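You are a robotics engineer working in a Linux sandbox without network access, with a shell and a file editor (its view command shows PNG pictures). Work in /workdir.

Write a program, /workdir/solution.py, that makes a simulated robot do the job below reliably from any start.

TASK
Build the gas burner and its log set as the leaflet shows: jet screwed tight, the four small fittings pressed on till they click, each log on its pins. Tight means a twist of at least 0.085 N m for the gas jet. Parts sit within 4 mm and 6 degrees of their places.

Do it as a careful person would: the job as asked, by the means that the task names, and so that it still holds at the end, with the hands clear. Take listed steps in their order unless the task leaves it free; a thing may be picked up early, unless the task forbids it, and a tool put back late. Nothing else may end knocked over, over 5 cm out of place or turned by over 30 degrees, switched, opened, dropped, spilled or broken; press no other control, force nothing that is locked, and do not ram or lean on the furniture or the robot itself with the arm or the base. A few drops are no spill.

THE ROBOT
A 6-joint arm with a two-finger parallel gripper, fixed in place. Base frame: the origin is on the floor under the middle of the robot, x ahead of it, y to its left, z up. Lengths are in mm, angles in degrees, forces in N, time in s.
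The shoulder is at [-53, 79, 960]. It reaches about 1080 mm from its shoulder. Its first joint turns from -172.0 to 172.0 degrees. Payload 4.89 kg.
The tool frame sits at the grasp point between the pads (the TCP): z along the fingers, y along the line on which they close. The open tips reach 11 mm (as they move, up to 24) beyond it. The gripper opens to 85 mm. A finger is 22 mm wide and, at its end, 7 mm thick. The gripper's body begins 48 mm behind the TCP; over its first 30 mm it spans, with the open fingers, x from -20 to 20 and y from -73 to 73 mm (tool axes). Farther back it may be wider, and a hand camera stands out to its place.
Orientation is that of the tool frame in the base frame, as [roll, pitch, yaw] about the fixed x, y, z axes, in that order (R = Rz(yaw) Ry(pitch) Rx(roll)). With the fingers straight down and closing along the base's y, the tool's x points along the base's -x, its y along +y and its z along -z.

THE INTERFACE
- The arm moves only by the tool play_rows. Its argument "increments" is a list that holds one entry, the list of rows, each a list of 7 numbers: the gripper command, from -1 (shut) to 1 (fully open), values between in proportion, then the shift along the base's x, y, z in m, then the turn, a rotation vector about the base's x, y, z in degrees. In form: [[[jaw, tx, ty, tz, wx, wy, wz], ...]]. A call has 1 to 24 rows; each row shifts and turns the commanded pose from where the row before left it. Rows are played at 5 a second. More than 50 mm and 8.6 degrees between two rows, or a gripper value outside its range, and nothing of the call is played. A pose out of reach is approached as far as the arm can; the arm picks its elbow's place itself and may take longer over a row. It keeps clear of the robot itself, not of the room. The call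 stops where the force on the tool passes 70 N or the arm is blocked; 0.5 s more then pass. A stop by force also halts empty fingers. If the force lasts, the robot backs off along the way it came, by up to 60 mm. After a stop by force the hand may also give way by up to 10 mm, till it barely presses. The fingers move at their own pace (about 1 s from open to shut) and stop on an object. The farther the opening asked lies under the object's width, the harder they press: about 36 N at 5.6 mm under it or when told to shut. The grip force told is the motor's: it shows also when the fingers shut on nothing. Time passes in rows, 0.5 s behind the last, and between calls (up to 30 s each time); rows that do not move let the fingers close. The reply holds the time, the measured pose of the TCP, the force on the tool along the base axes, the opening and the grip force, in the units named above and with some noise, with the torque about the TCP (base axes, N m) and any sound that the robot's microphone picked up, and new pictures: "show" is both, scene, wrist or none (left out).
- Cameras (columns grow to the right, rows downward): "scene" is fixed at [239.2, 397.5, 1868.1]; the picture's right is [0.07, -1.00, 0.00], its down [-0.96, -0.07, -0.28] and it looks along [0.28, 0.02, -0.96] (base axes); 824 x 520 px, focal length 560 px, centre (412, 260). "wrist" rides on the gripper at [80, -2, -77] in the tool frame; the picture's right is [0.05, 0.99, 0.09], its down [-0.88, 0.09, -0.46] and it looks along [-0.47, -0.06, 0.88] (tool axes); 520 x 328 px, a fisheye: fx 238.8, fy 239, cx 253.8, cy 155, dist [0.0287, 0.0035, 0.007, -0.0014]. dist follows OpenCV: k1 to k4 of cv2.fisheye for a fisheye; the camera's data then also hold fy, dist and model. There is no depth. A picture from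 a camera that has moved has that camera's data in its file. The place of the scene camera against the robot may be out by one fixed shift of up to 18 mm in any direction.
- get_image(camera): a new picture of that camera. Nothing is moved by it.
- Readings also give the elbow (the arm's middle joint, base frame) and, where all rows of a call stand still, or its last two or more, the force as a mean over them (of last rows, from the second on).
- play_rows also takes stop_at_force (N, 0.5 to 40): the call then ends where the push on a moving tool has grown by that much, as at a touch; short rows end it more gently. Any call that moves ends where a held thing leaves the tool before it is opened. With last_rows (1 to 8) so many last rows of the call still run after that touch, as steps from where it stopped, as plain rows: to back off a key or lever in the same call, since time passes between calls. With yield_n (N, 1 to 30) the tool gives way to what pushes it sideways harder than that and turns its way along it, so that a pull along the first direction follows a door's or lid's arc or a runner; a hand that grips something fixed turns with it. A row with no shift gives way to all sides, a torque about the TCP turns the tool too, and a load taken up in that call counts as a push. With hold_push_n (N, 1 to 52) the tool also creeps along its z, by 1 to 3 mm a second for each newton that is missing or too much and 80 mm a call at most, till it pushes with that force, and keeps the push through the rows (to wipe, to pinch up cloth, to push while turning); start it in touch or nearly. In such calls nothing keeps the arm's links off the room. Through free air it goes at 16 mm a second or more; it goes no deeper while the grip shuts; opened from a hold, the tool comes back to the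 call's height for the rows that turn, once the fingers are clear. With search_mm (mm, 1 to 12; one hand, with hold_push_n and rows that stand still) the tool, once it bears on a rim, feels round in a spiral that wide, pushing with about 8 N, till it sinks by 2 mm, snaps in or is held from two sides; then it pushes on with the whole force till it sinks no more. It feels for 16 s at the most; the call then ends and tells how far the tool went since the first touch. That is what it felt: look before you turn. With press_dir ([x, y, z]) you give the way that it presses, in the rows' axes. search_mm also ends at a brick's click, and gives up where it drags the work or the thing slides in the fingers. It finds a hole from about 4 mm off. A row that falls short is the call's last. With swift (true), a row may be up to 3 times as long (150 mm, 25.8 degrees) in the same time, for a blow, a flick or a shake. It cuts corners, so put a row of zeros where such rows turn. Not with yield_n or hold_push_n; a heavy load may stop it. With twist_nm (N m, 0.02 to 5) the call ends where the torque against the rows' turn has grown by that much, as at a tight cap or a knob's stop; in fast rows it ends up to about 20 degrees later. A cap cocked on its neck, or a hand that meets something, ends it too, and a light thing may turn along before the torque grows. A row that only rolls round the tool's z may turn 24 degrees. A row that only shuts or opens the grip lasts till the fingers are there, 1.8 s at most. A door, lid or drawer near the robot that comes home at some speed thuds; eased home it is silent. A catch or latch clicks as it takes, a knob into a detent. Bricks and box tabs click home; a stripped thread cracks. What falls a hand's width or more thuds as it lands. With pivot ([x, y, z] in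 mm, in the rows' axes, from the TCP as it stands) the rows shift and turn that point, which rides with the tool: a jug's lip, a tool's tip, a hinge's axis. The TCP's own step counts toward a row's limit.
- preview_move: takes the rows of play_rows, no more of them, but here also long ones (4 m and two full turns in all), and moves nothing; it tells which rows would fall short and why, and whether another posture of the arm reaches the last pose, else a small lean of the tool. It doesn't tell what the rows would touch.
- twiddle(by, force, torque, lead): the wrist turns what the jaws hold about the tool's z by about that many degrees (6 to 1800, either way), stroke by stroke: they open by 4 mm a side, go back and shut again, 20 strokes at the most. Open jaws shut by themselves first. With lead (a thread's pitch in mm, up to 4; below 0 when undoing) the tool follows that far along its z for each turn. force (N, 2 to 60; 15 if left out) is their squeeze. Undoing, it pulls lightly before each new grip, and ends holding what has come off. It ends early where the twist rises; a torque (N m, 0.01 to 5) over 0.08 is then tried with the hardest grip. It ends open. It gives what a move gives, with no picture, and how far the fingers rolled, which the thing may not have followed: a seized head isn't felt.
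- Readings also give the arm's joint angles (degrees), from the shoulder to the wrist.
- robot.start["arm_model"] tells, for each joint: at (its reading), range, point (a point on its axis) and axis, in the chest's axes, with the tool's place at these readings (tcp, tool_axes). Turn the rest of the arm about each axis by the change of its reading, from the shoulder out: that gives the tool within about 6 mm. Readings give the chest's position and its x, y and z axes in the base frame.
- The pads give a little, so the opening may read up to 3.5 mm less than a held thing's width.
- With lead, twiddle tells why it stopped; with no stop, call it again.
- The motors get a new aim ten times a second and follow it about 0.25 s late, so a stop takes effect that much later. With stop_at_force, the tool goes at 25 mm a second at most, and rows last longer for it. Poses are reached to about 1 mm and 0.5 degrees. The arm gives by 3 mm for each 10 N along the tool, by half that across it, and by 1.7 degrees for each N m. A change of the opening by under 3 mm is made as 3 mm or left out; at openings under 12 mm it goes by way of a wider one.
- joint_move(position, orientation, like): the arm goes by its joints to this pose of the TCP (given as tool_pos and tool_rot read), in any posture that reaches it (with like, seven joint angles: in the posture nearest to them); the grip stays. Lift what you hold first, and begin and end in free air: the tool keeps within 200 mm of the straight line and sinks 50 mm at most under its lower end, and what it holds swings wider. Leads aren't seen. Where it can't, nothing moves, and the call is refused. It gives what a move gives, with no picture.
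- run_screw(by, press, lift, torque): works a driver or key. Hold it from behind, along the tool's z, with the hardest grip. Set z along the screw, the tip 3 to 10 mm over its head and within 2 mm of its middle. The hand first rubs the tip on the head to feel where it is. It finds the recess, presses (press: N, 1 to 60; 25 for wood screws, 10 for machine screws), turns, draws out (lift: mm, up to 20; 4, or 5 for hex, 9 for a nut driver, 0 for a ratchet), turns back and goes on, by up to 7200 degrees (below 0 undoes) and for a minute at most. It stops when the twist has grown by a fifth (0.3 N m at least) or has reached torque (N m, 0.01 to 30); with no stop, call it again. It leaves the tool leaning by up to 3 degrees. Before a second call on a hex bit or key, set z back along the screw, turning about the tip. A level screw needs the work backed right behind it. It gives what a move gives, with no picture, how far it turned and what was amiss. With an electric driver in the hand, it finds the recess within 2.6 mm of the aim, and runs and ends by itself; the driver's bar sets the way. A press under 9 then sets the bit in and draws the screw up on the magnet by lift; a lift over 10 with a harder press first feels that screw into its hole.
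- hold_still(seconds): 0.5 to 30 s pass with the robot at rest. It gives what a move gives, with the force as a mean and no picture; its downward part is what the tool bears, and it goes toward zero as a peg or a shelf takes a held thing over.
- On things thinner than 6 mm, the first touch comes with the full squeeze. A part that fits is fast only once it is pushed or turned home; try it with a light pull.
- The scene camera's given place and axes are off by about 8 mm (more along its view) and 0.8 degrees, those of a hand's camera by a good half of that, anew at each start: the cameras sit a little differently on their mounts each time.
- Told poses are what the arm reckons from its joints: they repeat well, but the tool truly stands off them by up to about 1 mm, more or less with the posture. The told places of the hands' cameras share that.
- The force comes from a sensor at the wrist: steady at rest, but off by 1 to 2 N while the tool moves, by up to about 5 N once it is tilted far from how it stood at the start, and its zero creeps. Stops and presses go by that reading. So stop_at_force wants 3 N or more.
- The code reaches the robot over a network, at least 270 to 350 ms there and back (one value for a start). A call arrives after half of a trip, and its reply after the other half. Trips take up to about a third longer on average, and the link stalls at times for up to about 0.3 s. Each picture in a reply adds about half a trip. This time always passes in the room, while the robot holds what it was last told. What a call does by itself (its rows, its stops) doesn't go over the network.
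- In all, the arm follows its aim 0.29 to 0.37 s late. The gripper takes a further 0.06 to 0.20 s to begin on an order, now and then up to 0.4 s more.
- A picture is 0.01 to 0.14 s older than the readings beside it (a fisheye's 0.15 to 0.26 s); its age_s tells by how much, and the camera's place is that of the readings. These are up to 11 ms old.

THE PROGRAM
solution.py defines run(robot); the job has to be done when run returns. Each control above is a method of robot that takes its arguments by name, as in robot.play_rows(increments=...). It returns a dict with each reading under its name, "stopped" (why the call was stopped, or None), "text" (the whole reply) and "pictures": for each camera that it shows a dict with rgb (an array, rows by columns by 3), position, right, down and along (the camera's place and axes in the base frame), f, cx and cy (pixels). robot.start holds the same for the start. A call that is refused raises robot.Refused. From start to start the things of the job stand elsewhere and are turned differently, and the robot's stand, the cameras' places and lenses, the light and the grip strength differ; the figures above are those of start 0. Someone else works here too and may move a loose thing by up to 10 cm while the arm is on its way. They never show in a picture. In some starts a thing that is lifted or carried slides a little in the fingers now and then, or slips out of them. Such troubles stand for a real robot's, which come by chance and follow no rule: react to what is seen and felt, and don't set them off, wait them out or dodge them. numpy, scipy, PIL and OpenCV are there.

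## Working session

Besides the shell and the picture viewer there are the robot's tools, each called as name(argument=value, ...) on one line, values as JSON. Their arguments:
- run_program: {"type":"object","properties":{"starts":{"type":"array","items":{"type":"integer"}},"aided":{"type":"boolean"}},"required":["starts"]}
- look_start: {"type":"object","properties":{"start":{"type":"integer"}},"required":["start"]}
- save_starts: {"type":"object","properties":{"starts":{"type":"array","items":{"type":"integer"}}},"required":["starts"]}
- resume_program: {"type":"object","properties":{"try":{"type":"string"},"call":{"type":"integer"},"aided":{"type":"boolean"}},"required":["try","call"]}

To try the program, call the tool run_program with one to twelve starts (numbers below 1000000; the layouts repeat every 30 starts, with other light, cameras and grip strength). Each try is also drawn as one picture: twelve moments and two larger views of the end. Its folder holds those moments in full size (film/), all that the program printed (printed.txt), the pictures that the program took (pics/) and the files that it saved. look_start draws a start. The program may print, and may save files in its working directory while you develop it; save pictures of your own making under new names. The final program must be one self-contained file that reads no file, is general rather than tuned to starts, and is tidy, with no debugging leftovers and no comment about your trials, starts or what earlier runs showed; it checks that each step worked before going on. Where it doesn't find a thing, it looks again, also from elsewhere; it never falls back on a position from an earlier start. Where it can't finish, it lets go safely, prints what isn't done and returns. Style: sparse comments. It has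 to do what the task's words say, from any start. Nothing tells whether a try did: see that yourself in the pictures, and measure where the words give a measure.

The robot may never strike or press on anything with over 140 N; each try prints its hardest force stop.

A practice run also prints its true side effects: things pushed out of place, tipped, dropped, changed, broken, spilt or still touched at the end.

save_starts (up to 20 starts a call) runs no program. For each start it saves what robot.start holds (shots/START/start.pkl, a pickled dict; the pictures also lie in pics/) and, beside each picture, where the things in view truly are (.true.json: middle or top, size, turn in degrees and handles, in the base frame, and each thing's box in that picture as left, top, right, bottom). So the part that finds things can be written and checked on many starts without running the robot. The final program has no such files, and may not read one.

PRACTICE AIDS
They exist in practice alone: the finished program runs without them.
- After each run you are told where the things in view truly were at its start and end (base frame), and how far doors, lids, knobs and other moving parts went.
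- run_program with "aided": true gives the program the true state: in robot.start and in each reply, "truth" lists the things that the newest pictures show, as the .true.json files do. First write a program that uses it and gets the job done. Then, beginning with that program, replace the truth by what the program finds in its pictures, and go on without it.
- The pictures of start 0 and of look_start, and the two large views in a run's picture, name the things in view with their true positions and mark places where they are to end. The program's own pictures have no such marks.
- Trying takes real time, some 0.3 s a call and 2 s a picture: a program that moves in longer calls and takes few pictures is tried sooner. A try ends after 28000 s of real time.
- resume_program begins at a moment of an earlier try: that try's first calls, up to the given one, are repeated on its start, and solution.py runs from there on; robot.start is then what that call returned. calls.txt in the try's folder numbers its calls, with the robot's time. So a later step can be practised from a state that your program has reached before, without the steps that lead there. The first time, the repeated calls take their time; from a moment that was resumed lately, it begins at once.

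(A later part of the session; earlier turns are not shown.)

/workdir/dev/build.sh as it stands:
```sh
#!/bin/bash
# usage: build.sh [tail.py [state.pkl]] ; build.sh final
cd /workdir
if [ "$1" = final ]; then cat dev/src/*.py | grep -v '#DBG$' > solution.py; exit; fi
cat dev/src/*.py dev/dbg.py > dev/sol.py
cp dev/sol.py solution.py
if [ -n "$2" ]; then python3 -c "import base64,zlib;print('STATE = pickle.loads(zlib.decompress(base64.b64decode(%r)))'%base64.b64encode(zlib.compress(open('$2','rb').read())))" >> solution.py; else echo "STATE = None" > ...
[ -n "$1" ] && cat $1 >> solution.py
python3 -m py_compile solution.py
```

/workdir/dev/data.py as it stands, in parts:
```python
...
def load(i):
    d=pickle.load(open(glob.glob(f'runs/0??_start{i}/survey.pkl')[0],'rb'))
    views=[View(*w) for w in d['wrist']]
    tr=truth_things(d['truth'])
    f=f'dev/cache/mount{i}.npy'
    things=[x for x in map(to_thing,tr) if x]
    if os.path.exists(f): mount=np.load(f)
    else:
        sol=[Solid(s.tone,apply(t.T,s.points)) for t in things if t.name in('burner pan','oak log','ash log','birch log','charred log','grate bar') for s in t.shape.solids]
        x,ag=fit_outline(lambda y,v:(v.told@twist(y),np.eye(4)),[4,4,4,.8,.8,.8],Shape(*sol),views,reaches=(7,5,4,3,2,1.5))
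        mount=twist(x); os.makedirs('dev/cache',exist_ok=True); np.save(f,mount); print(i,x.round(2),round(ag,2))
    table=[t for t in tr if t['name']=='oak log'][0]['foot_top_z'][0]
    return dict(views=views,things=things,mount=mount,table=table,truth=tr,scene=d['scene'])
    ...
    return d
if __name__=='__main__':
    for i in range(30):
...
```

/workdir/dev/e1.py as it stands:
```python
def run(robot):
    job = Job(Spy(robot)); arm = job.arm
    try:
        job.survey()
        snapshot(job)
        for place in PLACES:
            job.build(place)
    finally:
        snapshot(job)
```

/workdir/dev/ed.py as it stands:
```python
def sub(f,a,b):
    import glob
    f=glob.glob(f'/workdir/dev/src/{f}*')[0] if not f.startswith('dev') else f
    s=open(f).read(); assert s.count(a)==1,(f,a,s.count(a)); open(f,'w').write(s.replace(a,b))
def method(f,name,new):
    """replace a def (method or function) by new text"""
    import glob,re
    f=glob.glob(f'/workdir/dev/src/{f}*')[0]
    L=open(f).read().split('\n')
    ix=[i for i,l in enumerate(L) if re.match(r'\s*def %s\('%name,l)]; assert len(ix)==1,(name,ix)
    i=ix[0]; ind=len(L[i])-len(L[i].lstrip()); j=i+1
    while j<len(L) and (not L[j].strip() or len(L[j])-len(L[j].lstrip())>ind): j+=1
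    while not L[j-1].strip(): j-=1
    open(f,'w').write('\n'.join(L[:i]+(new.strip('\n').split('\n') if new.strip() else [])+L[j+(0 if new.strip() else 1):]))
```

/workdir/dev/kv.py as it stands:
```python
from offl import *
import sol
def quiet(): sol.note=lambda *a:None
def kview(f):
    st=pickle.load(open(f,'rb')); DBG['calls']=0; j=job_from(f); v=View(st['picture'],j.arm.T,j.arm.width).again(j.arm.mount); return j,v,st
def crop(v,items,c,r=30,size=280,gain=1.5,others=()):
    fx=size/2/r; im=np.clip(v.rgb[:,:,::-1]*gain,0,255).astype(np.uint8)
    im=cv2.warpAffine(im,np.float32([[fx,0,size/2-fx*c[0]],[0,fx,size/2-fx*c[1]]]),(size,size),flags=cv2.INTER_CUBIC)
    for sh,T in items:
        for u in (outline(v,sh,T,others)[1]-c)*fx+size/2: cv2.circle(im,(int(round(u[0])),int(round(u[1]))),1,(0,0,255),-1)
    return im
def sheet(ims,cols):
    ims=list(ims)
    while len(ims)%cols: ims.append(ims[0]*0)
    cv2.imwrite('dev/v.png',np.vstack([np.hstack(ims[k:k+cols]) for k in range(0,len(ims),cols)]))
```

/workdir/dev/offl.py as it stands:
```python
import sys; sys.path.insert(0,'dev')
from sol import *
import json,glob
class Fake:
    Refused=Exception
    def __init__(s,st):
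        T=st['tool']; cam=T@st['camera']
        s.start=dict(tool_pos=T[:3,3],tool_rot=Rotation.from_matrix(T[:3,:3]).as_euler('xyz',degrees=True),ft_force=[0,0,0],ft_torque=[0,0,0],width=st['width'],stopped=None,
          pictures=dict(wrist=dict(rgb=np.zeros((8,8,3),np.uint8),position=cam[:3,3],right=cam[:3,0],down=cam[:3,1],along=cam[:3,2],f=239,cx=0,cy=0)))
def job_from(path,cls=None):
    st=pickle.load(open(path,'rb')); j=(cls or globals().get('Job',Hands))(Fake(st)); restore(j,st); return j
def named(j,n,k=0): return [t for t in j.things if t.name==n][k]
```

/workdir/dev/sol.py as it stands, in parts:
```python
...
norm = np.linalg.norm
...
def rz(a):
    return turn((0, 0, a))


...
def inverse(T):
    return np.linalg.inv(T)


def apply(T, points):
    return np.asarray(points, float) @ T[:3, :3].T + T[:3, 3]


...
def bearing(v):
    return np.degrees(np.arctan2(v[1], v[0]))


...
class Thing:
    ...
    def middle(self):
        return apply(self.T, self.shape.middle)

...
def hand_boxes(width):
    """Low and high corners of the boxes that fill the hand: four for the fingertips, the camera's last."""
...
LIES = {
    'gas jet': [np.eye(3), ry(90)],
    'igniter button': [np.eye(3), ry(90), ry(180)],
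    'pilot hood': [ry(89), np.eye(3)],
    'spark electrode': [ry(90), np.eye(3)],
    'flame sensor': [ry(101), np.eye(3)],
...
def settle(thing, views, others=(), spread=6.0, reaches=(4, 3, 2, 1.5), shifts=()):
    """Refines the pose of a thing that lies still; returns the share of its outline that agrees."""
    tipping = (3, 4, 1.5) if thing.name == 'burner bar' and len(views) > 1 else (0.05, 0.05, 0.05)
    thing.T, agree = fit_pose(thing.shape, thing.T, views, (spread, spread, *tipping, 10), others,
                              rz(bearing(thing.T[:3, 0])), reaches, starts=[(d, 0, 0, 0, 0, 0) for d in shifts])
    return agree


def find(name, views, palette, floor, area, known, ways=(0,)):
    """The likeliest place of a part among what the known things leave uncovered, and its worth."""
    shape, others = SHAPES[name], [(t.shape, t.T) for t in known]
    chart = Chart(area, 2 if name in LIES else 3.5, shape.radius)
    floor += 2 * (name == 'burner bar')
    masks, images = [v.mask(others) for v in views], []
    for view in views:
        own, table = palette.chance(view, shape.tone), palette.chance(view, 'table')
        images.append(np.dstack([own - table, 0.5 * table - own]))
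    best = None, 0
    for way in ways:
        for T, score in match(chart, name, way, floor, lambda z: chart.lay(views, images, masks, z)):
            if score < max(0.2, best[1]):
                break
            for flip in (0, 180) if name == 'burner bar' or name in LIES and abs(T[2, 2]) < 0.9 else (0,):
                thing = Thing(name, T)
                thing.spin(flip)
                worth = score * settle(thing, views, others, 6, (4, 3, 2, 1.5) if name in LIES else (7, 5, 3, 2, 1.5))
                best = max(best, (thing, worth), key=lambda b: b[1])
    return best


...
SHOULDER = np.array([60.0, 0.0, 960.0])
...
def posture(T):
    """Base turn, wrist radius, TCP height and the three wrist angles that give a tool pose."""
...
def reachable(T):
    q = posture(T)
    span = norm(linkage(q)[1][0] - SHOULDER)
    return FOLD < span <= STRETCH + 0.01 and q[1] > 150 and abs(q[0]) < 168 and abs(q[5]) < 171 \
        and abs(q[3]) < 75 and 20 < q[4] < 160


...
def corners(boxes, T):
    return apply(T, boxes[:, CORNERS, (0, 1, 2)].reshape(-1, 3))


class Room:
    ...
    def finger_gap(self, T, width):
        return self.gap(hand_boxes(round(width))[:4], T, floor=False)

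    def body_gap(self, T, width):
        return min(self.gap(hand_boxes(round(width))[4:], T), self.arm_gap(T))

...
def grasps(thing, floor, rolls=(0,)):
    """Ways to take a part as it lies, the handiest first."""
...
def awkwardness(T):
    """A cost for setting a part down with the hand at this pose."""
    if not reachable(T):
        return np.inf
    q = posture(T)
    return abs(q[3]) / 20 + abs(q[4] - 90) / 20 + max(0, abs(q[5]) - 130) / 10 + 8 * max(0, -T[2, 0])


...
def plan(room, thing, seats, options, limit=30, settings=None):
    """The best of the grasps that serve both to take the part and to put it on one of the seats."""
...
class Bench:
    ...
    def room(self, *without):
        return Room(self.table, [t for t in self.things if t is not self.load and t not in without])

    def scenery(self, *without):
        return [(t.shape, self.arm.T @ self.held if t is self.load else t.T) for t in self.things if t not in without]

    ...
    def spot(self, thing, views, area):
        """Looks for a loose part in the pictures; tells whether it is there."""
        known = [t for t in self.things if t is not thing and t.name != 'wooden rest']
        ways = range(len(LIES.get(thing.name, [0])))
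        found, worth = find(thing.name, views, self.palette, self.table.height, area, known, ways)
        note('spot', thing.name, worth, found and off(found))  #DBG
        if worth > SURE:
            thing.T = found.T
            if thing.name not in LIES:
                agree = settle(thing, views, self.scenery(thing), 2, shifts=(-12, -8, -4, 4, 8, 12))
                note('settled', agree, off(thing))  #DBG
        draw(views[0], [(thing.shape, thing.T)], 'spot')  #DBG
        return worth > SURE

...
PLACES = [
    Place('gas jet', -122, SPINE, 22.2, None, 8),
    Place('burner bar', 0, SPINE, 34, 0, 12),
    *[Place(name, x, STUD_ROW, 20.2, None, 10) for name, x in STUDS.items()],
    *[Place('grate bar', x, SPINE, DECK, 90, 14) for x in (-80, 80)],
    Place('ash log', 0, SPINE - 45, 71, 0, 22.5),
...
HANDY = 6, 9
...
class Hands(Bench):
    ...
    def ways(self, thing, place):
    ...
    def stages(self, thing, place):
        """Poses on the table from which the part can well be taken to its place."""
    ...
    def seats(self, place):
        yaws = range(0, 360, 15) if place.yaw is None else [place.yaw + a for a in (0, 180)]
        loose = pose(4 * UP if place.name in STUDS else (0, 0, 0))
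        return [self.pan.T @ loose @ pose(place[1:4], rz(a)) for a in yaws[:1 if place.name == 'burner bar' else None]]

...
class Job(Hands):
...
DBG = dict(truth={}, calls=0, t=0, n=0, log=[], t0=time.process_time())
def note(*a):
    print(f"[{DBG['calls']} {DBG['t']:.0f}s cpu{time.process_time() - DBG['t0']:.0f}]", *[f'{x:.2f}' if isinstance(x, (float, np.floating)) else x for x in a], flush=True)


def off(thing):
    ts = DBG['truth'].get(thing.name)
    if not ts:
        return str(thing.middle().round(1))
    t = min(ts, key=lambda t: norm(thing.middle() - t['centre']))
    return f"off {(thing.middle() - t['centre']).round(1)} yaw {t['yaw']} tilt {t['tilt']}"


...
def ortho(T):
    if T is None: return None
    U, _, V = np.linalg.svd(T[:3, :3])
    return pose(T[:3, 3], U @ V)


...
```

View /workdir/dev/v.png

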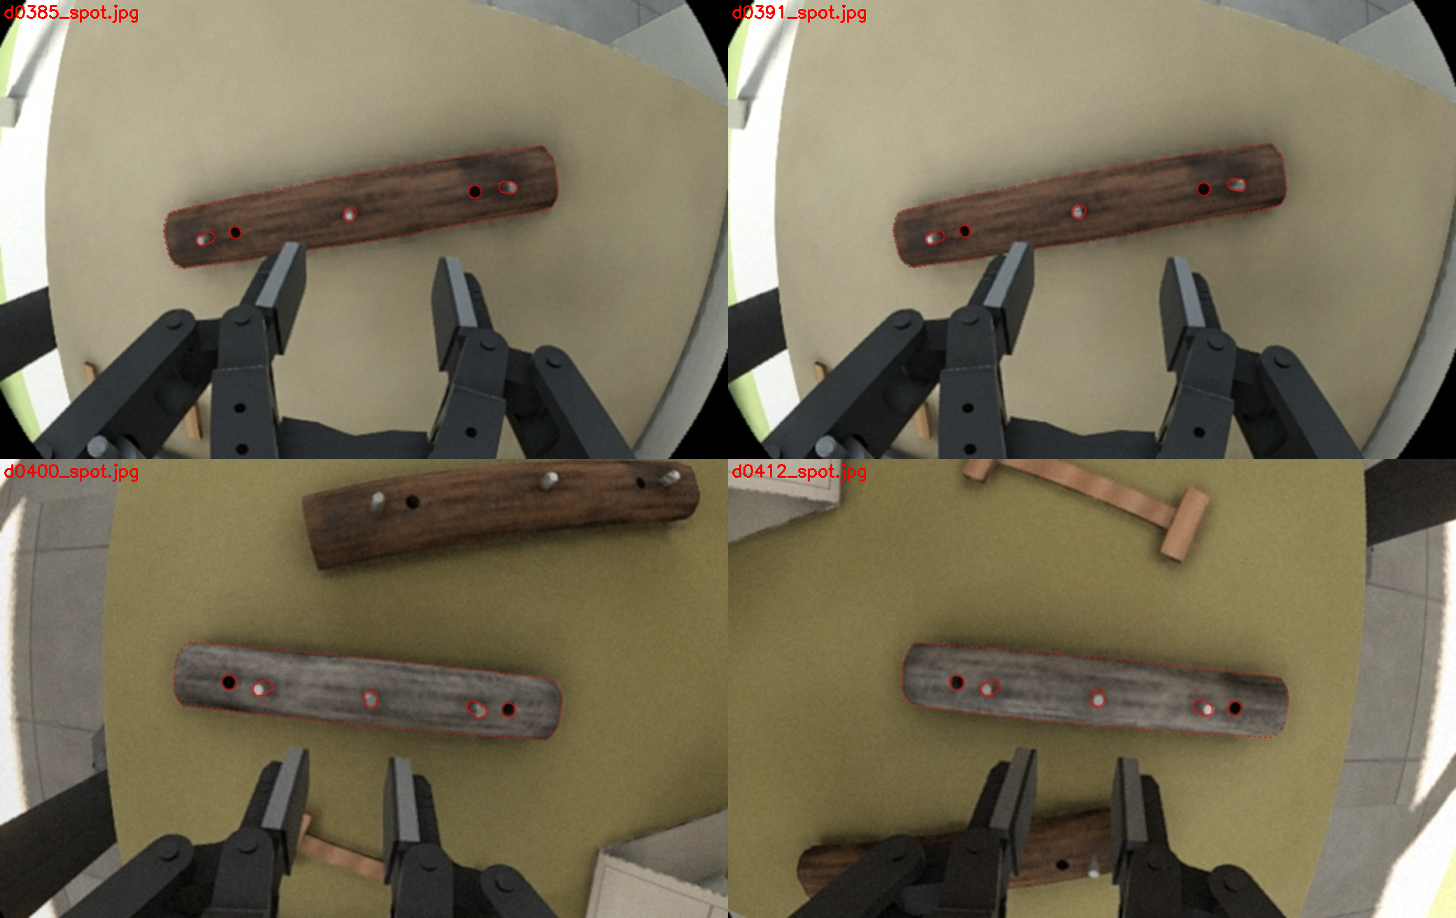

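```bash
cd /workdir; python3 - <<'E'
import sys; sys.path.insert(0,'dev')
from ed import *
sub('07',"""            if thing.name not in LIES:
                agree = settle(thing, views, self.scenery(thing), 2, shifts=(-12, -8, -4, 4, 8, 12))
                note('settled', agree, off(thing))  #DBG
""","")
sub('04',"""                worth = score * settle(thing, views, others, 6, (4, 3, 2, 1.5) if name in LIES else (7, 5, 3, 2, 1.5))
""","""                worth = score * settle(thing, views, others, 6, reaches, shifts)
""")
sub('04',"""    best = None, 0
""","""    reaches = (4, 3, 2, 1.5) if name in LIES else (7, 5, 3, 2, 1.5)
    shifts = () if name in LIES or len(views) > 5 else (-5, 5, -10, 10, -16, 16)
    best = None, 0
""")
E
dev/build.sh dev/e1.py; for s in 0 2; do grep -E "check|^[a-z]|fetch|stopped in.*left" runs/028_start$s/printed.txt | cut -c1-170; done; grep -B8 -A14 "slipped" runs/028_start0/printed.txt | cut -c1-200
```

```text
[62 222s cpu20] check gas jet [0.01 0.11 0.13] [-0.01 -0.01  0.1 ] 1.00 off [ 0.2 -0.1 -0.2] yaw 7.0 tilt 0
[94 297s cpu22] check burner bar [ 0.08  0.07 -0.09] [-0.03 -0.13 -0.23] 0.90 off [-1.   0.4  0.5] yaw -53.0 tilt 0
[130 373s cpu24] check pilot hood [-0.35  0.2   0.64] [-0.01 -0.02 -0.01] 0.94 off [-0.3 -0.   0.3] yaw 142.0 tilt 0
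[167 448s cpu26] check spark electrode [-0.01 -0.05 -0.32] [-0.06  0.2  -0.  ] 0.95 off [-0.   0.1  0.2] yaw -85.0 tilt 0
[208 527s cpu27] check flame sensor [1.74 0.78 0.2 ] [-0.2  -0.81 -0.01] 0.71 off [-0.9 -0.3  0.4] yaw -85.0 tilt 0
[245 594s cpu29] check igniter button [ 0.06 -0.01  0.55] [-0.37 -0.09 -0.04] 1.00 off [-0.1  0.6  0.6] yaw -64.0 tilt 0
[254 616s cpu29]    > play_rows stopped in row 4: the held thing left the tool; the commanded pose is now the measured one {} [-0.2, 0.0, -0.1] 0.00
grate bar: the part slipped out of the fingers
[279 664s cpu31] check grate bar [-0.07  0.23  0.22] [-0.38  0.32 -0.1 ] 0.70 off [-0.   0.4 -0.2] yaw -52.0 tilt 0
[302 712s cpu32] check grate bar [-0.24 -0.14  0.23] [ 0.23 -0.2  -0.01] 0.71 off [-0.3 -0.1  0.2] yaw -52.0 tilt 0
[330 776s cpu35] check ash log [ 0.07 -0.68 -0.25] [-0.33  0.04 -0.11] 0.71 off [-0.7 -0.2 -1.2] yaw -52.0 tilt 0
oak log: the oak log is not to be seen
oak log: the oak log is not to be seen
oak log: the oak log is not to be seen
oak log: the oak log is not to be seen
[56 220s cpu20] check gas jet [-0.08 -0.08  0.15] [-0.   -0.02  0.09] 1.00 off [-0.6  0.2  0.7] yaw 108.0 tilt 0
[87 292s cpu22] check burner bar [ 0.19 -0.04  0.14] [-0.28 -0.33  0.05] 0.96 off [-0.3  0.7  0.2] yaw -132.0 tilt 0
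[128 372s cpu24] check pilot hood [0.01 0.15 0.9 ] [0.   0.01 0.01] 1.00 off [-0.6  0.1 -0. ] yaw 64.0 tilt 0
[168 451s cpu26] check spark electrode [ 0.11  0.01 -0.28] [-0.11  0.11  0.  ] 0.90 off [-0.7  0.  -0.2] yaw -177.0 tilt 0
[170 456s cpu27] fetch flame sensor (np.float64(9.02096105245011), array([-74., 434., 761.,   1., 100., -29.]), array([  52.27, -682.47,  741.82]))
[234 578s cpu29] check flame sensor [-0.59 -0.12 -0.11] [-0.15  0.42  0.01] 0.59 off [-0.1 -0.3 -0.1] yaw 168.0 tilt 0
[278 656s cpu31] check igniter button [-0.12 -0.01  1.01] [-0.15 -0.1  -0.  ] 0.99 off [-0.1  0.5  1.4] yaw -129.0 tilt 0
[287 677s cpu31]    > play_rows stopped in row 4: the held thing left the tool; the commanded pose is now the measured one {} [-0.3, 0.3, -0.5] 0.00
grate bar: the part slipped out of the fingers
[314 731s cpu33] check grate bar [0.84 0.03 0.32] [-0.14  0.34  0.16] 0.52 off [-0.2  0.7 -0.9] yaw 48.0 tilt 0
[337 777s cpu35] check grate bar [-0.57  0.35  0.38] [ 0.18 -0.37 -0.28] 0.57 off [-0.   0.3 -0.1] yaw -133.0 tilt 0
ash log: the ash log is not to be seen
ash log: the ash log is not to be seen
ash log: the ash log is not to be seen
ash log: the ash log is not to be seen
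[245 594s cpu29] check igniter button [ 0.06 -0.01  0.55] [-0.37 -0.09 -0.04] 1.00 off [-0.1  0.6  0.6] yaw -64.0 tilt 0
[245 594s cpu29] snapshot 
[247 599s cpu29] spot grate bar 1.09 off [-0.3 -0.2 -0. ] yaw -55.0 tilt 0
[247 599s cpu29] settled 0.89 off [-0.3 -0.2 -0. ] yaw -55.0 tilt 0
[247 599s cpu29] plan grate bar 0.00 [  4. 494. 806.   0.  90. -32.] [ 37. 561. 822.  -0.  90.  -1.]
[250 607s cpu29] last look 0.88 [-0.14 -0.27  0.01] off [-0.4 -0.5 -0. ] yaw -55.0 tilt 0
[253 614s cpu29] gripped 17.90 [-0.5 -0.2  0.3] [-0.19  0.6  -0.55]
[254 616s cpu29]    > play_rows stopped in row 4: the held thing left the tool; the commanded pose is now the measured one {} [-0.2, 0.0, -0.1] 0.00
grate bar: the part slipped out of the fingers
[258 624s cpu29] spot grate bar 1.09 off [-0.3  0.4 -0. ] yaw -53.0 tilt 0
[258 624s cpu29] settled 0.94 off [-0.3  0.4 -0. ] yaw -53.0 tilt 0
[258 624s cpu30] plan grate bar 0.00 [  3. 492. 806.  -0.  90. -34.] [ 37. 561. 822.  -0.  90.  -1.]
[261 632s cpu30] last look 0.89 [0.06 0.24 0.01] off [-0.3  0.6 -0. ] yaw -53.0 tilt 0
[264 638s cpu30] gripped 17.90 [-0.3 -0.2  0.5] [ 0.2   0.1  -0.05]
[265 640s cpu30] lifted 17.90 [ 0.  -0.3 -3.1] [ 0.02  0.02 -0.03]
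[267 645s cpu30] register [-0.1  -0.03 -0.95] [ 0.    0.   -0.02] 0.88
[267 645s cpu30] measure 4 [ 0.24 -0.02  4.97] [0.09 0.24 0.09] 0.92 off [ 0.1 -0.1  1.4] yaw -52.0 tilt 0
[268 647s cpu30] aligned 4.20 [ 0.35 -0.58 -0.46] [-0.22  0.13  0.03]
[269 647s cpu30] register [ 0.19 -0.07  0.01] [0.   0.   0.01] 0.91
[269 647s cpu30] measure 4 [-0.16 -0.03 -0.3 ] [-0.1  -0.02 -0.02] 0.92 off [ 0.3 -0.1  1.4] yaw -52.0 tilt 0
[269 647s cpu30] aligned 0.62 [ 0.34 -0.48 -0.18] [-0.13  0.17  0.04]
[270 650s cpu30] snapshot 
[271 650s cpu30] register [-0.05 -0.07  0.05] [0.   0.   0.01] 0.85
```

```bash
cd /workdir; for r in 026_start0 027_start0 027_start2 028_start0 028_start2 028_start3; do echo $r; grep -E "plan |fetch|lifted|left the|measure" runs/$r/printed.txt | awk '/plan|fetch/{n=$5} /lifted/{f=1;l=$0;next} /left the/{print "  ",n,"DROP",substr($0,1,60);f=0} /measure/{if(f){sub(/.*lifted/,"",l); sub(/.*measure/,""); print "  ",n,l,substr($0,1,52)};f=0}'; done
```

```text
026_start0
   grate  17.90 [-0.3 -0.5 -3.2] [ 0.05 -0.02 -0.02]  [0.52 0.11 0.52] [-0.07 -0.9   0.08] 0.54 off [-0.4
   ash  40.00 [ 0.2 -0.4 -2.2] [0.05 0.05 0.  ]  [-2.52 -0.21 -0.06] [-0.32  0.55  0.05] 0.43 off [-
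027_start0
   gas  17.90 [0.4 0.1 0.1] [-0.02  0.05 -0.02]  [0.07 0.1  0.08] [-0.04  0.19  0.03] 0.89 off [-0.9
   burner  25.90 [ 0.  -0.1 -2. ] [ 0.08 -0.06 -0.03]  [-0.44 -0.28  0.36] [0.11 0.73 0.1 ] 0.82 off [-0.1
   pilot  16.60 [-0.9 -1.6  2.3] [-0.06 -0.02 -0.09]  [ 0.32  0.17 -0.06] [ 0.06 -0.33  0.22] 1.00 off [-
   spark  16.60 [-1.  -2.2  2.3] [0.23 0.12 0.1 ]  [ 0.14  0.02 -0.14] [0.04 2.83 0.1 ] 0.73 off [ 0.1
   flame  16.60 [-0.7 -1.9  1.6] [0.21 0.08 0.07]  [ 0.58 -0.08 -0.19] [0.03 0.11 0.04] 0.87 off [-0.2
   igniter  23.70 [ 0.4 -0.1  0.1] [ 0.01  0.07 -0.01]  [0.23 0.24 0.57] [-0.   -0.74 -0.02] 0.98 off [ 0.2
   grate  17.90 [ 0.2 -0.1 -3.2] [ 0.01  0.04 -0.02]  [-0.14 -0.23 -1.29] [ 0.01 -0.02  0.09] 0.89 off [ 
   grate DROP [297 690s cpu34]    > play_rows stopped in row 4: the held t
   grate  0.00 [-0.5 -0.1  0.1] [ 0.01 -0.04 -0.02]  [-0.03 -0.02  0.01] [-0.03  0.05 -0.09] 0.04 off [ 
   ash  40.00 [-0.4 -0.4 -2. ] [ 0.03 -0.03 -0.01]  [-0.34 -0.1  -0.36] [-0.08  0.06 -0.4 ] 0.26 off [-
027_start2
   gas  17.90 [-0.3  0.3  0. ] [-0.04 -0.04 -0.01]  [-0.43  0.26 -0.21] [0.   0.06 0.01] 0.93 off [-0.6
   burner  26.00 [-0.2  0.  -2.6] [-0.07 -0.1   0.  ]  [ 0.03 -0.43  2.43] [-0.85  2.56  0.38] 0.77 off [ 
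   pilot  16.80 [0.  1.8 1.1] [-0.29 -0.01  0.01]  [ 0.03 -0.03 -0.22] [-0.01 -0.79  0.  ] 0.89 off [-
   spark  16.80 [-0.8 -0.5  2.8] [ 0.04 -0.31 -0.05]  [-1.06  0.06 -0.31] [ 0.   -0.89  0.04] 0.88 off [-
   flame  16.80 [-0.4 -0.4  0.5] [ 0.08 -0.05 -0.02]  [-0.3  -0.34 -0.07] [ 0.14  0.99 -0.93] 0.99 off [-
   flame  16.40 [ 0.5  2.2 -0.7] [-0.28  0.03 -0.11]  [ 0.29  0.12 -0.02] [-0.    1.06  0.09] 0.81 off [-
   igniter  23.70 [-0.1  0.1  0.4] [ 0.02 -0.01 -0.02]  [-0.2   0.25  0.97] [-0.03 -0.79  0.01] 0.98 off [ 
   grate DROP [307 704s cpu35]    > play_rows stopped in row 5: the held t
   grate DROP <run_path>.Trouble: the arm stopped on its way (stopped in r
028_start0
   gas  17.90 [ 0.  -0.1 -0.3] [ 0.01  0.   -0.03]  4 [-0.29 -0.1  -0.39] [-0.01 -0.1   0.02] 0.89 off 
   burner  25.90 [ 0.4 -0.2 -2.2] [ 0.1   0.   -0.03]  4 [-0.05  0.63  0.03] [ 0.97  0.23 -0.27] 0.77 off 
   pilot  16.60 [-1. -1.  2.] [-0.09 -0.04 -0.12]  4 [ 0.34 -0.04  0.59] [ 0.05 -0.31  0.13] 0.96 off 
   spark  16.60 [-1.  -2.7  2. ] [0.27 0.09 0.15]  4 [0.15 0.16 0.33] [ 0.07 -0.81  0.23] 0.82 off [ 0
   flame  16.60 [-0.8 -2.4  1.6] [0.27 0.06 0.12]  4 [ 0.16 -0.24 -0.18] [-0.04 -0.15 -0.3 ] 0.97 off 
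   igniter  23.70 [-0.3 -0.3  0. ] [ 0.02 -0.03 -0.01]  4 [-0.1  -0.09  0.53] [ 0.1  -0.26 -0.01] 1.00 off 
   grate DROP [254 616s cpu29]    > play_rows stopped in row 4: the held t
   grate  17.90 [ 0.  -0.3 -3.1] [ 0.02  0.02 -0.03]  4 [ 0.24 -0.02  4.97] [0.09 0.24 0.09] 0.92 off [ 0
   grate  17.90 [ 0.3 -0.6 -3. ] [0.08 0.05 0.  ]  4 [ 0.14 -0.04 -0.78] [-0.18  0.39  0.03] 0.90 off 
   ash  40.00 [-0.7 -0.3 -1.6] [ 0.05 -0.08 -0.01]  4 [ 0.06 -0.22 -0.54] [ 0.09 -0.14 -0.01] 0.69 off 
028_start2
   gas  17.90 [-0.8 -0.3 -0.6] [ 0.05 -0.12 -0.02]  4 [ 0.03 -0.01  0.11] [ 0.   -0.02 -0.02] 0.94 off 
   burner  26.00 [-0.9 -0.1 -2.3] [-0.05 -0.19  0.  ]  4 [ 0.08 -0.14  0.19] [-0.87  0.04  0.3 ] 0.84 off 
   pilot  16.80 [0.  1.6 0.5] [-0.2   0.01  0.  ]  4 [0.2  0.12 0.36] [-0.03 -0.34 -0.03] 0.85 off [0.
   spark  16.80 [-0.8 -0.2  3.3] [ 0.02 -0.35 -0.01]  4 [0.36 0.53 0.8 ] [ 0.05 -1.84  0.37] 0.94 off [-0
   flame  16.80 [-0.5 -0.2  0.7] [ 0.04 -0.08  0.01]  4 [ 0.25 -0.11  0.52] [ 0.08  0.26 -0.47] 1.00 off 
   flame  16.40 [ 0.4  1.5 -0.9] [-0.21  0.01 -0.07]  4 [0.   0.48 0.05] [0.03 0.22 0.39] 0.86 off [-0.8 
   igniter  23.70 [ 0.   0.1 -0.2] [ 0.    0.02 -0.02]  4 [-0.39  0.11  0.49] [-0.01 -0.32  0.02] 0.99 off 
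   grate DROP [287 677s cpu31]    > play_rows stopped in row 4: the held t
   grate  17.90 [-0.3  0.4 -3.1] [-0.03 -0.04 -0.01]  4 [ 0.45  0.31 -0.63] [0.15 0.44 0.25] 0.78 off [-0
   grate  17.90 [ 0.2 -0.1 -3.1] [ 0.03  0.04 -0.02]  4 [-0.19  0.1  -1.49] [0.11 0.51 0.05] 0.73 off [-0
028_start3
   gas  18.20 [-0.9  0.5 -0.5] [-0.08 -0.11  0.  ]  4 [0.   0.23 0.46] [-0.   -0.11 -0.03] 0.75 off [-2
   burner  26.10 [-0.7  0.  -2.2] [ 0.07 -0.03  0.01]  4 [-0.97  0.41 -1.5 ] [0.08 0.17 0.11] 0.85 off [ -
   pilot  16.80 [ 0.7 -0.7  0.1] [ 0.11  0.05 -0.08]  4 [0.14 0.05 0.23] [ 0.01 -0.29  0.06] 1.00 off [-7
   spark  16.80 [-1.9 -0.2 -1.3] [-0.07 -0.32  0.1 ]  4 [ 0.01 -0.   -0.08] [ 0.11 -0.12  0.29] 0.94 off 
   flame  16.80 [-0.3  0.6 -0.8] [-0.12 -0.04  0.01]  4 [ 0.07  0.28 -0.39] [-0.02  0.13 -0.08] 1.00 off 
   flame  16.50 [-2.4  1.  -2.4] [-0.33 -0.36  0.16]  4 [-0.34 -0.12 -0.95] [ 0.01  0.93 -0.02] 1.00 off 
   igniter  23.80 [-0.3 -0.7 -1.2] [ 0.09 -0.05  0.03]  4 [-0.22  0.16  0.36] [-0.06 -0.39 -0.01] 1.00 off 
   grate  18.20 [-0.6 -0.8 -4.1] [ 0.15 -0.07  0.01]  4 [ 0.26 -0.01 -1.09] [ 0.13 -0.02 -0.02] 0.91 off 
   grate  18.20 [-0.1 -0.6 -4.1] [0.1  0.01 0.  ]  4 [ 0.52  0.1  -1.05] [0.13 0.75 0.  ] 0.89 off [-9
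   ash  39.90 [-0.2 -1.  -2.7] [ 0.15 -0.03  0.01]  4 [ 0.48 -0.18 -0.17] [-0.06 -0.69  0.06] 0.71 off 
   oak  45.90 [-0.2 -1.2 -2.9] [ 0.17 -0.03  0.03]  4 [ 0.37 -0.23  0.06] [-0.08 -0.01  0.04] 0.68 off 
   birch  28.70 [-1.2 -0.9 -2.1] [ 0.1  -0.22  0.07]  4 [0.2  0.26 0.1 ] [-0.04  0.75  0.01] 0.99 off [-3
   birch  28.70 [-0.4 -0.6 -1.6] [ 0.12 -0.06  0.  ]  4 [ 0.17  0.29 -0.3 ] [ 0.01  0.39 -0.09] 0.99 off 
   charred  28.70 [-0.5 -1.1 -0.9] [ 0.18 -0.07 -0.02]  4 [ 0.11  0.2  -0.16] [0.03 0.18 0.1 ] 0.99 off [-2
```

```bash
cd /workdir; cat > dev/t_plan.py <<'E'
from data import *
import time,sol
def world(i):
    table,th=pickle.load(open(f'dev/cache/world{i}.pkl','rb'))
    j=Job.__new__(Job); j.table=table; j.things=[Thing(n,ortho(T)) for n,T in th]; j.pan=[t for t in j.things if t.name=='burner pan'][0]
    j.mounted=[]; j.load=None
    return j
def chart(j,extra=(),s=0.5):
    c=j.pan.middle()[:2]; im=np.full((520,700,3),255,np.uint8); R=rz(90-bearing(j.table.wall[0]))[:2,:2]
    px=lambda p:np.int32(((np.array(p)[...,:2]-c)@R.T)*(s,-s)+(350,220))
    cv2.polylines(im,[px(j.table.area)],True,(0,150,0))
    for r in (924,1065): cv2.circle(im,tuple(map(int,px(SHOULDER))),int(r*s),(200,200,200))
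    for t in j.things:
        cv2.fillConvexPoly(im,cv2.convexHull(px(apply(t.T,t.shape.points))),(160,160,160)); cv2.putText(im,t.name[:3],tuple(map(int,px(t.middle()))),0,.35,(0,0,0))
    for T in extra:
        for b in hand_boxes(30): cv2.polylines(im,[cv2.convexHull(px(corners(b[None],T)))],True,(0,0,255))
    return im
if __name__=='__main__':
  for i in eval(sys.argv[1]):
    j=world(i); t0=time.time(); o=f'{i}:'
    for place in PLACES:
        t=min((t for t in j.things if t.name==place.name and t not in j.mounted),key=lambda t:norm(t.middle()-j.pan.middle()))
        r=plan(j.room(),t,j.seats(place),j.ways(t,place),HANDY[t.name in LIES]+2)
        if not r:
            r=plan(j.room(),t,j.stages(t,place),grasps(t,j.table.height,(0,10,-10)))
            o+=f' {t.name[:5]}({norm((t.middle()-SHOULDER)[:2]):.0f},{"NONE" if r is None else round(r.cost,1)})'
        t.T=j.seats(place)[0]; j.mounted.append(t)
    print(o,f'{time.time()-t0:.0f}s',flush=True)
E
python3 dev/t_plan.py 'range(0,15)' > dev/a.out & python3 dev/t_plan.py 'range(15,30)' > dev/b.out; wait; cat dev/a.out dev/b.out
cat > dev/t.py <<'E'
from t_plan import *
from kv import sheet
ims=[]
for i in (1,10,24,18,20,9):
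    ims.append(chart(world(i))); cv2.putText(ims[-1],str(i),(5,20),0,.7,(0,0,255))
sheet(ims,3)
E
python3 dev/t.py
```

```text
0: 3s
1: gas j(943,2.1) burne(735,2.2) pilot(587,0.1) flame(865,2.1) birch(1061,NONE) 5s
2: pilot(439,0.3) flame(536,8.8) 3s
3: flame(859,0.9) 3s
4: burne(737,2.8) pilot(685,0.1) spark(836,0.4) flame(866,4.7) birch(924,3.9) 6s
5: flame(570,10.2) 4s
6: burne(707,9.6) pilot(633,0.1) 8s
7: pilot(749,0.2) 3s
8: burne(679,0.0) pilot(490,0.1) spark(783,0.0) flame(579,0.6) 4s
9: pilot(493,NONE) flame(650,1.0) 3s
10: gas j(969,1.8) burne(886,5.1) birch(993,NONE) 5s
11: burne(642,4.5) pilot(916,5.4) flame(795,0.9) 5s
12: gas j(954,2.1) spark(864,0.0) flame(824,0.9) grate(959,3.4) 4s
13: spark(763,1.5) 2s
14: 3s
15: flame(811,0.9) 3s
16: spark(859,0.0) 2s
17: spark(817,0.0) flame(751,0.9) 2s
18: burne(776,1.9) charr(984,NONE) 5s
19: burne(835,5.5) 4s
20: gas j(923,1.8) burne(744,0.0) flame(1050,NONE) 4s
21: burne(716,2.6) flame(911,3.0) ash l(930,3.0) 5s
22: flame(822,0.9) 2s
23: spark(815,1.8) flame(873,0.9) 3s
24: gas j(925,1.8) burne(805,1.6) flame(840,0.9) birch(990,NONE) 5s
25: spark(763,0.0) flame(873,1.2) 3s
26: gas j(985,3.0) flame(927,1.2) charr(1026,4.6) 4s
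27: burne(823,NONE) spark(955,1.9) flame(942,4.1) birch(961,3.9) 4s
28: burne(927,7.1) pilot(629,5.8) spark(729,5.5) flame(787,0.9) birch(1055,10.5) 7s
29: flame(753,1.2) 4s
```

View /workdir/dev/v.png

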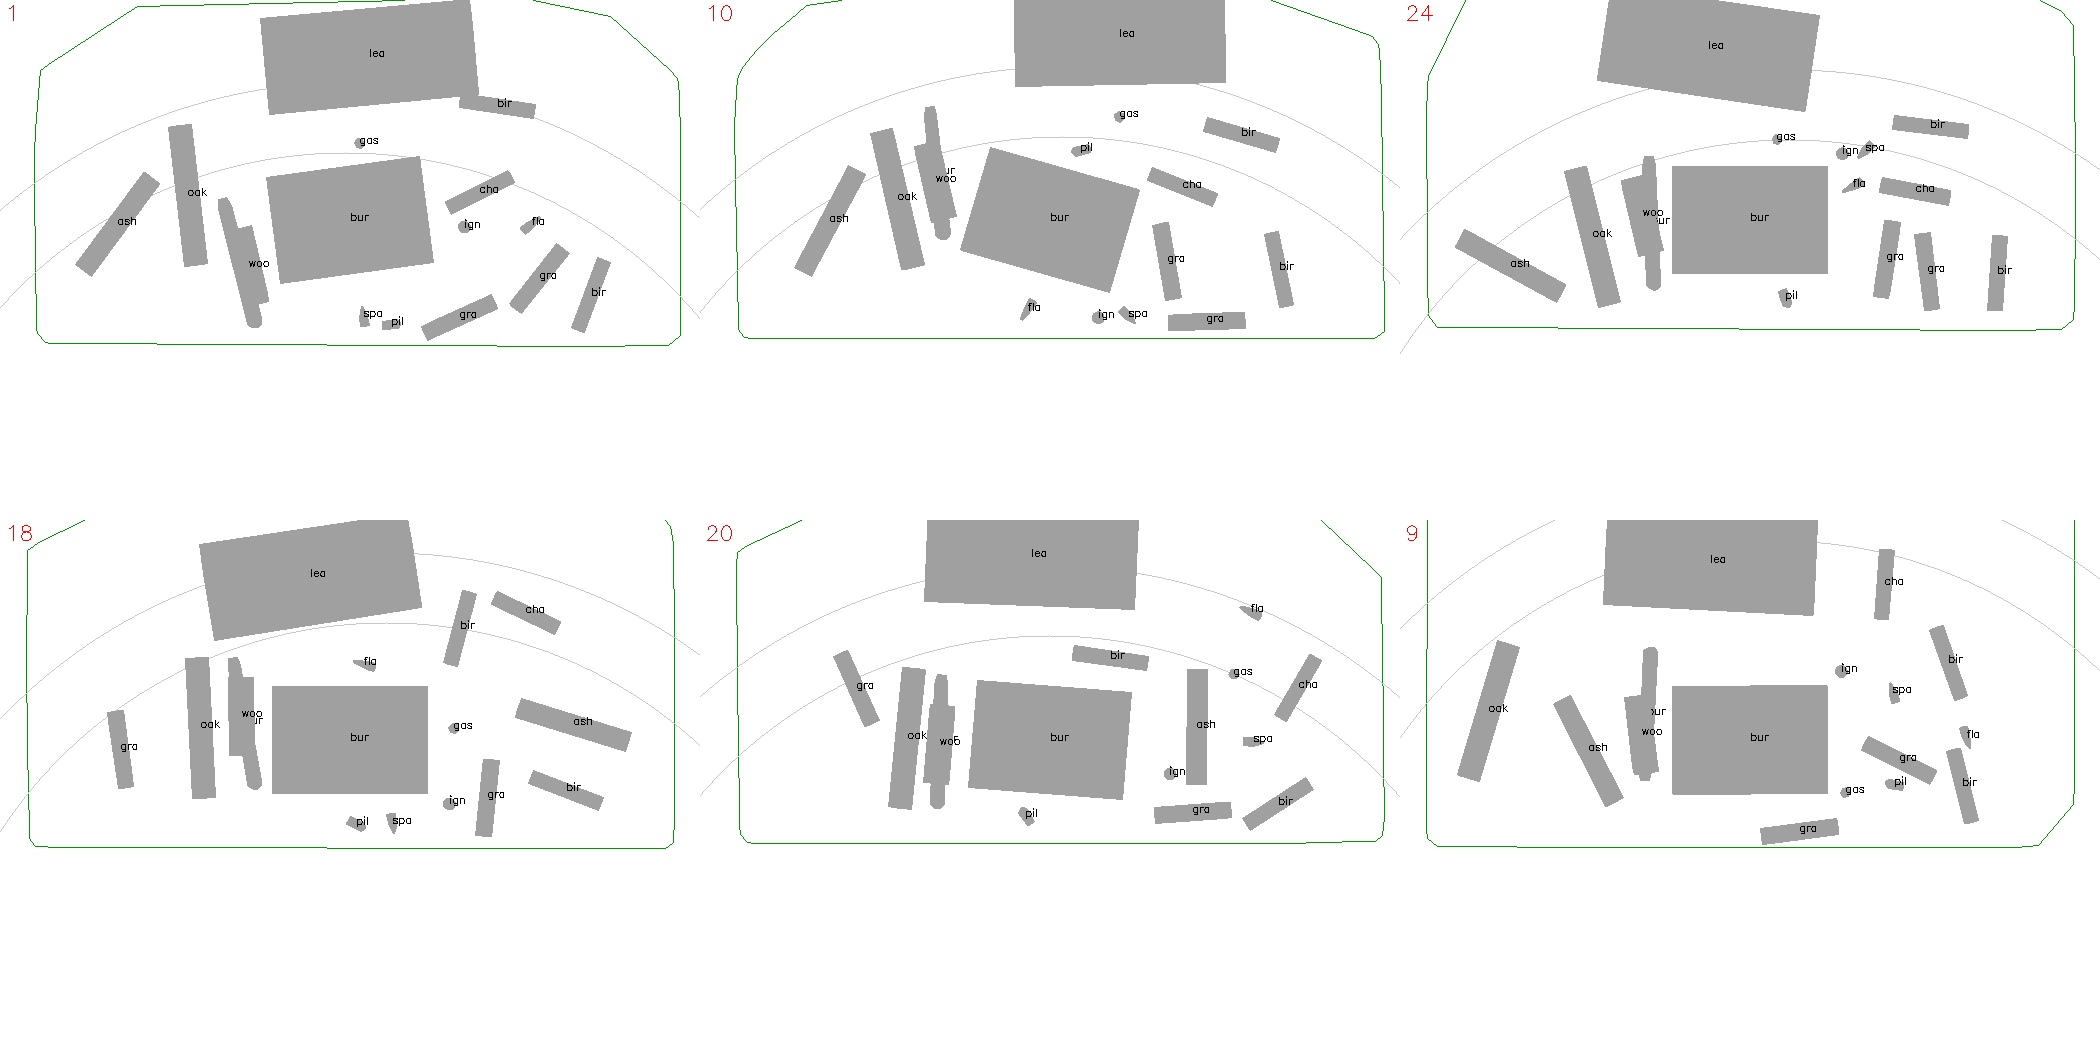

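```bash
cd /workdir; cat > dev/t.py <<'E'
from t_plan import *
from kv import sheet
ims=[]
for i in (1,4,6,8,10,11,18,19,20,21,24,27,28):
    j=world(i); t=[t for t in j.things if t.name=='burner bar'][0]; place=PLACES[1]
    jet=[t for t in j.things if t.name=='gas jet'][0]; jet.T=j.seats(PLACES[0])[0]
    G=j.ways(t,place); room=j.room()
    g=G[0]; E=j.seats(place)[0]@inverse(t.T)@g.T
    print(i,len(G),'pick',posture(g.T).round(),reachable(g.T),round(room.body_gap(g.T,g.opening),1),round(room.finger_gap(g.T,g.opening),1),'seat',posture(E).round(),round(awkwardness(E),1),round(j.room(t).body_gap(E,35),1))
    if i in (27,28,6,19,10,11): ims.append(chart(j,[g.T,E]))
sheet(ims,3)
E
python3 dev/t.py
```

```text
1 92 pick [ 57. 666. 779.   0.  90. 172.] False 24.5 5.4 seat [  38.  702.  809.    0.   90. -110.] 0.0 30.0
4 92 pick [  64.  667.  769.    0.   90. -180.] False 24.7 7.3 seat [  46.  632.  799.    0.   90. -104.] 0.0 30.0
6 92 pick [  55.  635.  769.    0.   90. -173.] False 26.3 7.3 seat [  36.  604.  799.    0.   90. -105.] 0.0 30.0
8 92 pick [  71.  607.  775.    0.   90. -176.] False 27.6 7.3 seat [ 49. 553. 804.   0.  90. -93.] 0.0 30.0
10 92 pick [  61.  818.  778.    0.   90. -178.] False 27.6 6.4 seat [ 42. 650. 807.   0.  90. -85.] 0.0 30.0
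11 92 pick [ 26. 571. 767.   0.  90. 177.] False 27.6 7.3 seat [  2. 482. 797.   0.  90. -51.] 0.0 30.0
18 92 pick [  66.  707.  770.    0.   90. -178.] False 25.6 7.3 seat [ 46. 595. 800.   0.  90. -98.] 0.0 30.0
19 92 pick [  61.  766.  782.    0.   90. -172.] False 27.6 7.3 seat [ 42. 647. 811.   0.  90. -93.] 0.0 30.0
20 92 pick [  56.  673.  782.    0.   90. -172.] False 18.1 6.7 seat [ 36. 617. 811.   0.  90. -99.] 0.0 30.0
21 92 pick [  49.  645.  766.    0.   90. -173.] False 27.1 6.4 seat [ 28. 575. 797.   0.  90. -93.] 0.0 30.0
24 92 pick [  60.  736.  779.    0.   90. -172.] False 22.9 7.3 seat [ 43. 671. 809.   0.  90. -97.] 0.0 30.0
27 92 pick [  68.  755.  778.    0.   90. -179.] False 27.6 7.3 seat [ 49. 698. 808.   0.  90. -99.] 0.0 30.0
28 92 pick [ 48. 822. 767.   0.  90.  89.] False 27.6 7.3 seat [ 42. 659. 803.   0.  90. -92.] 0.0 30.0
```

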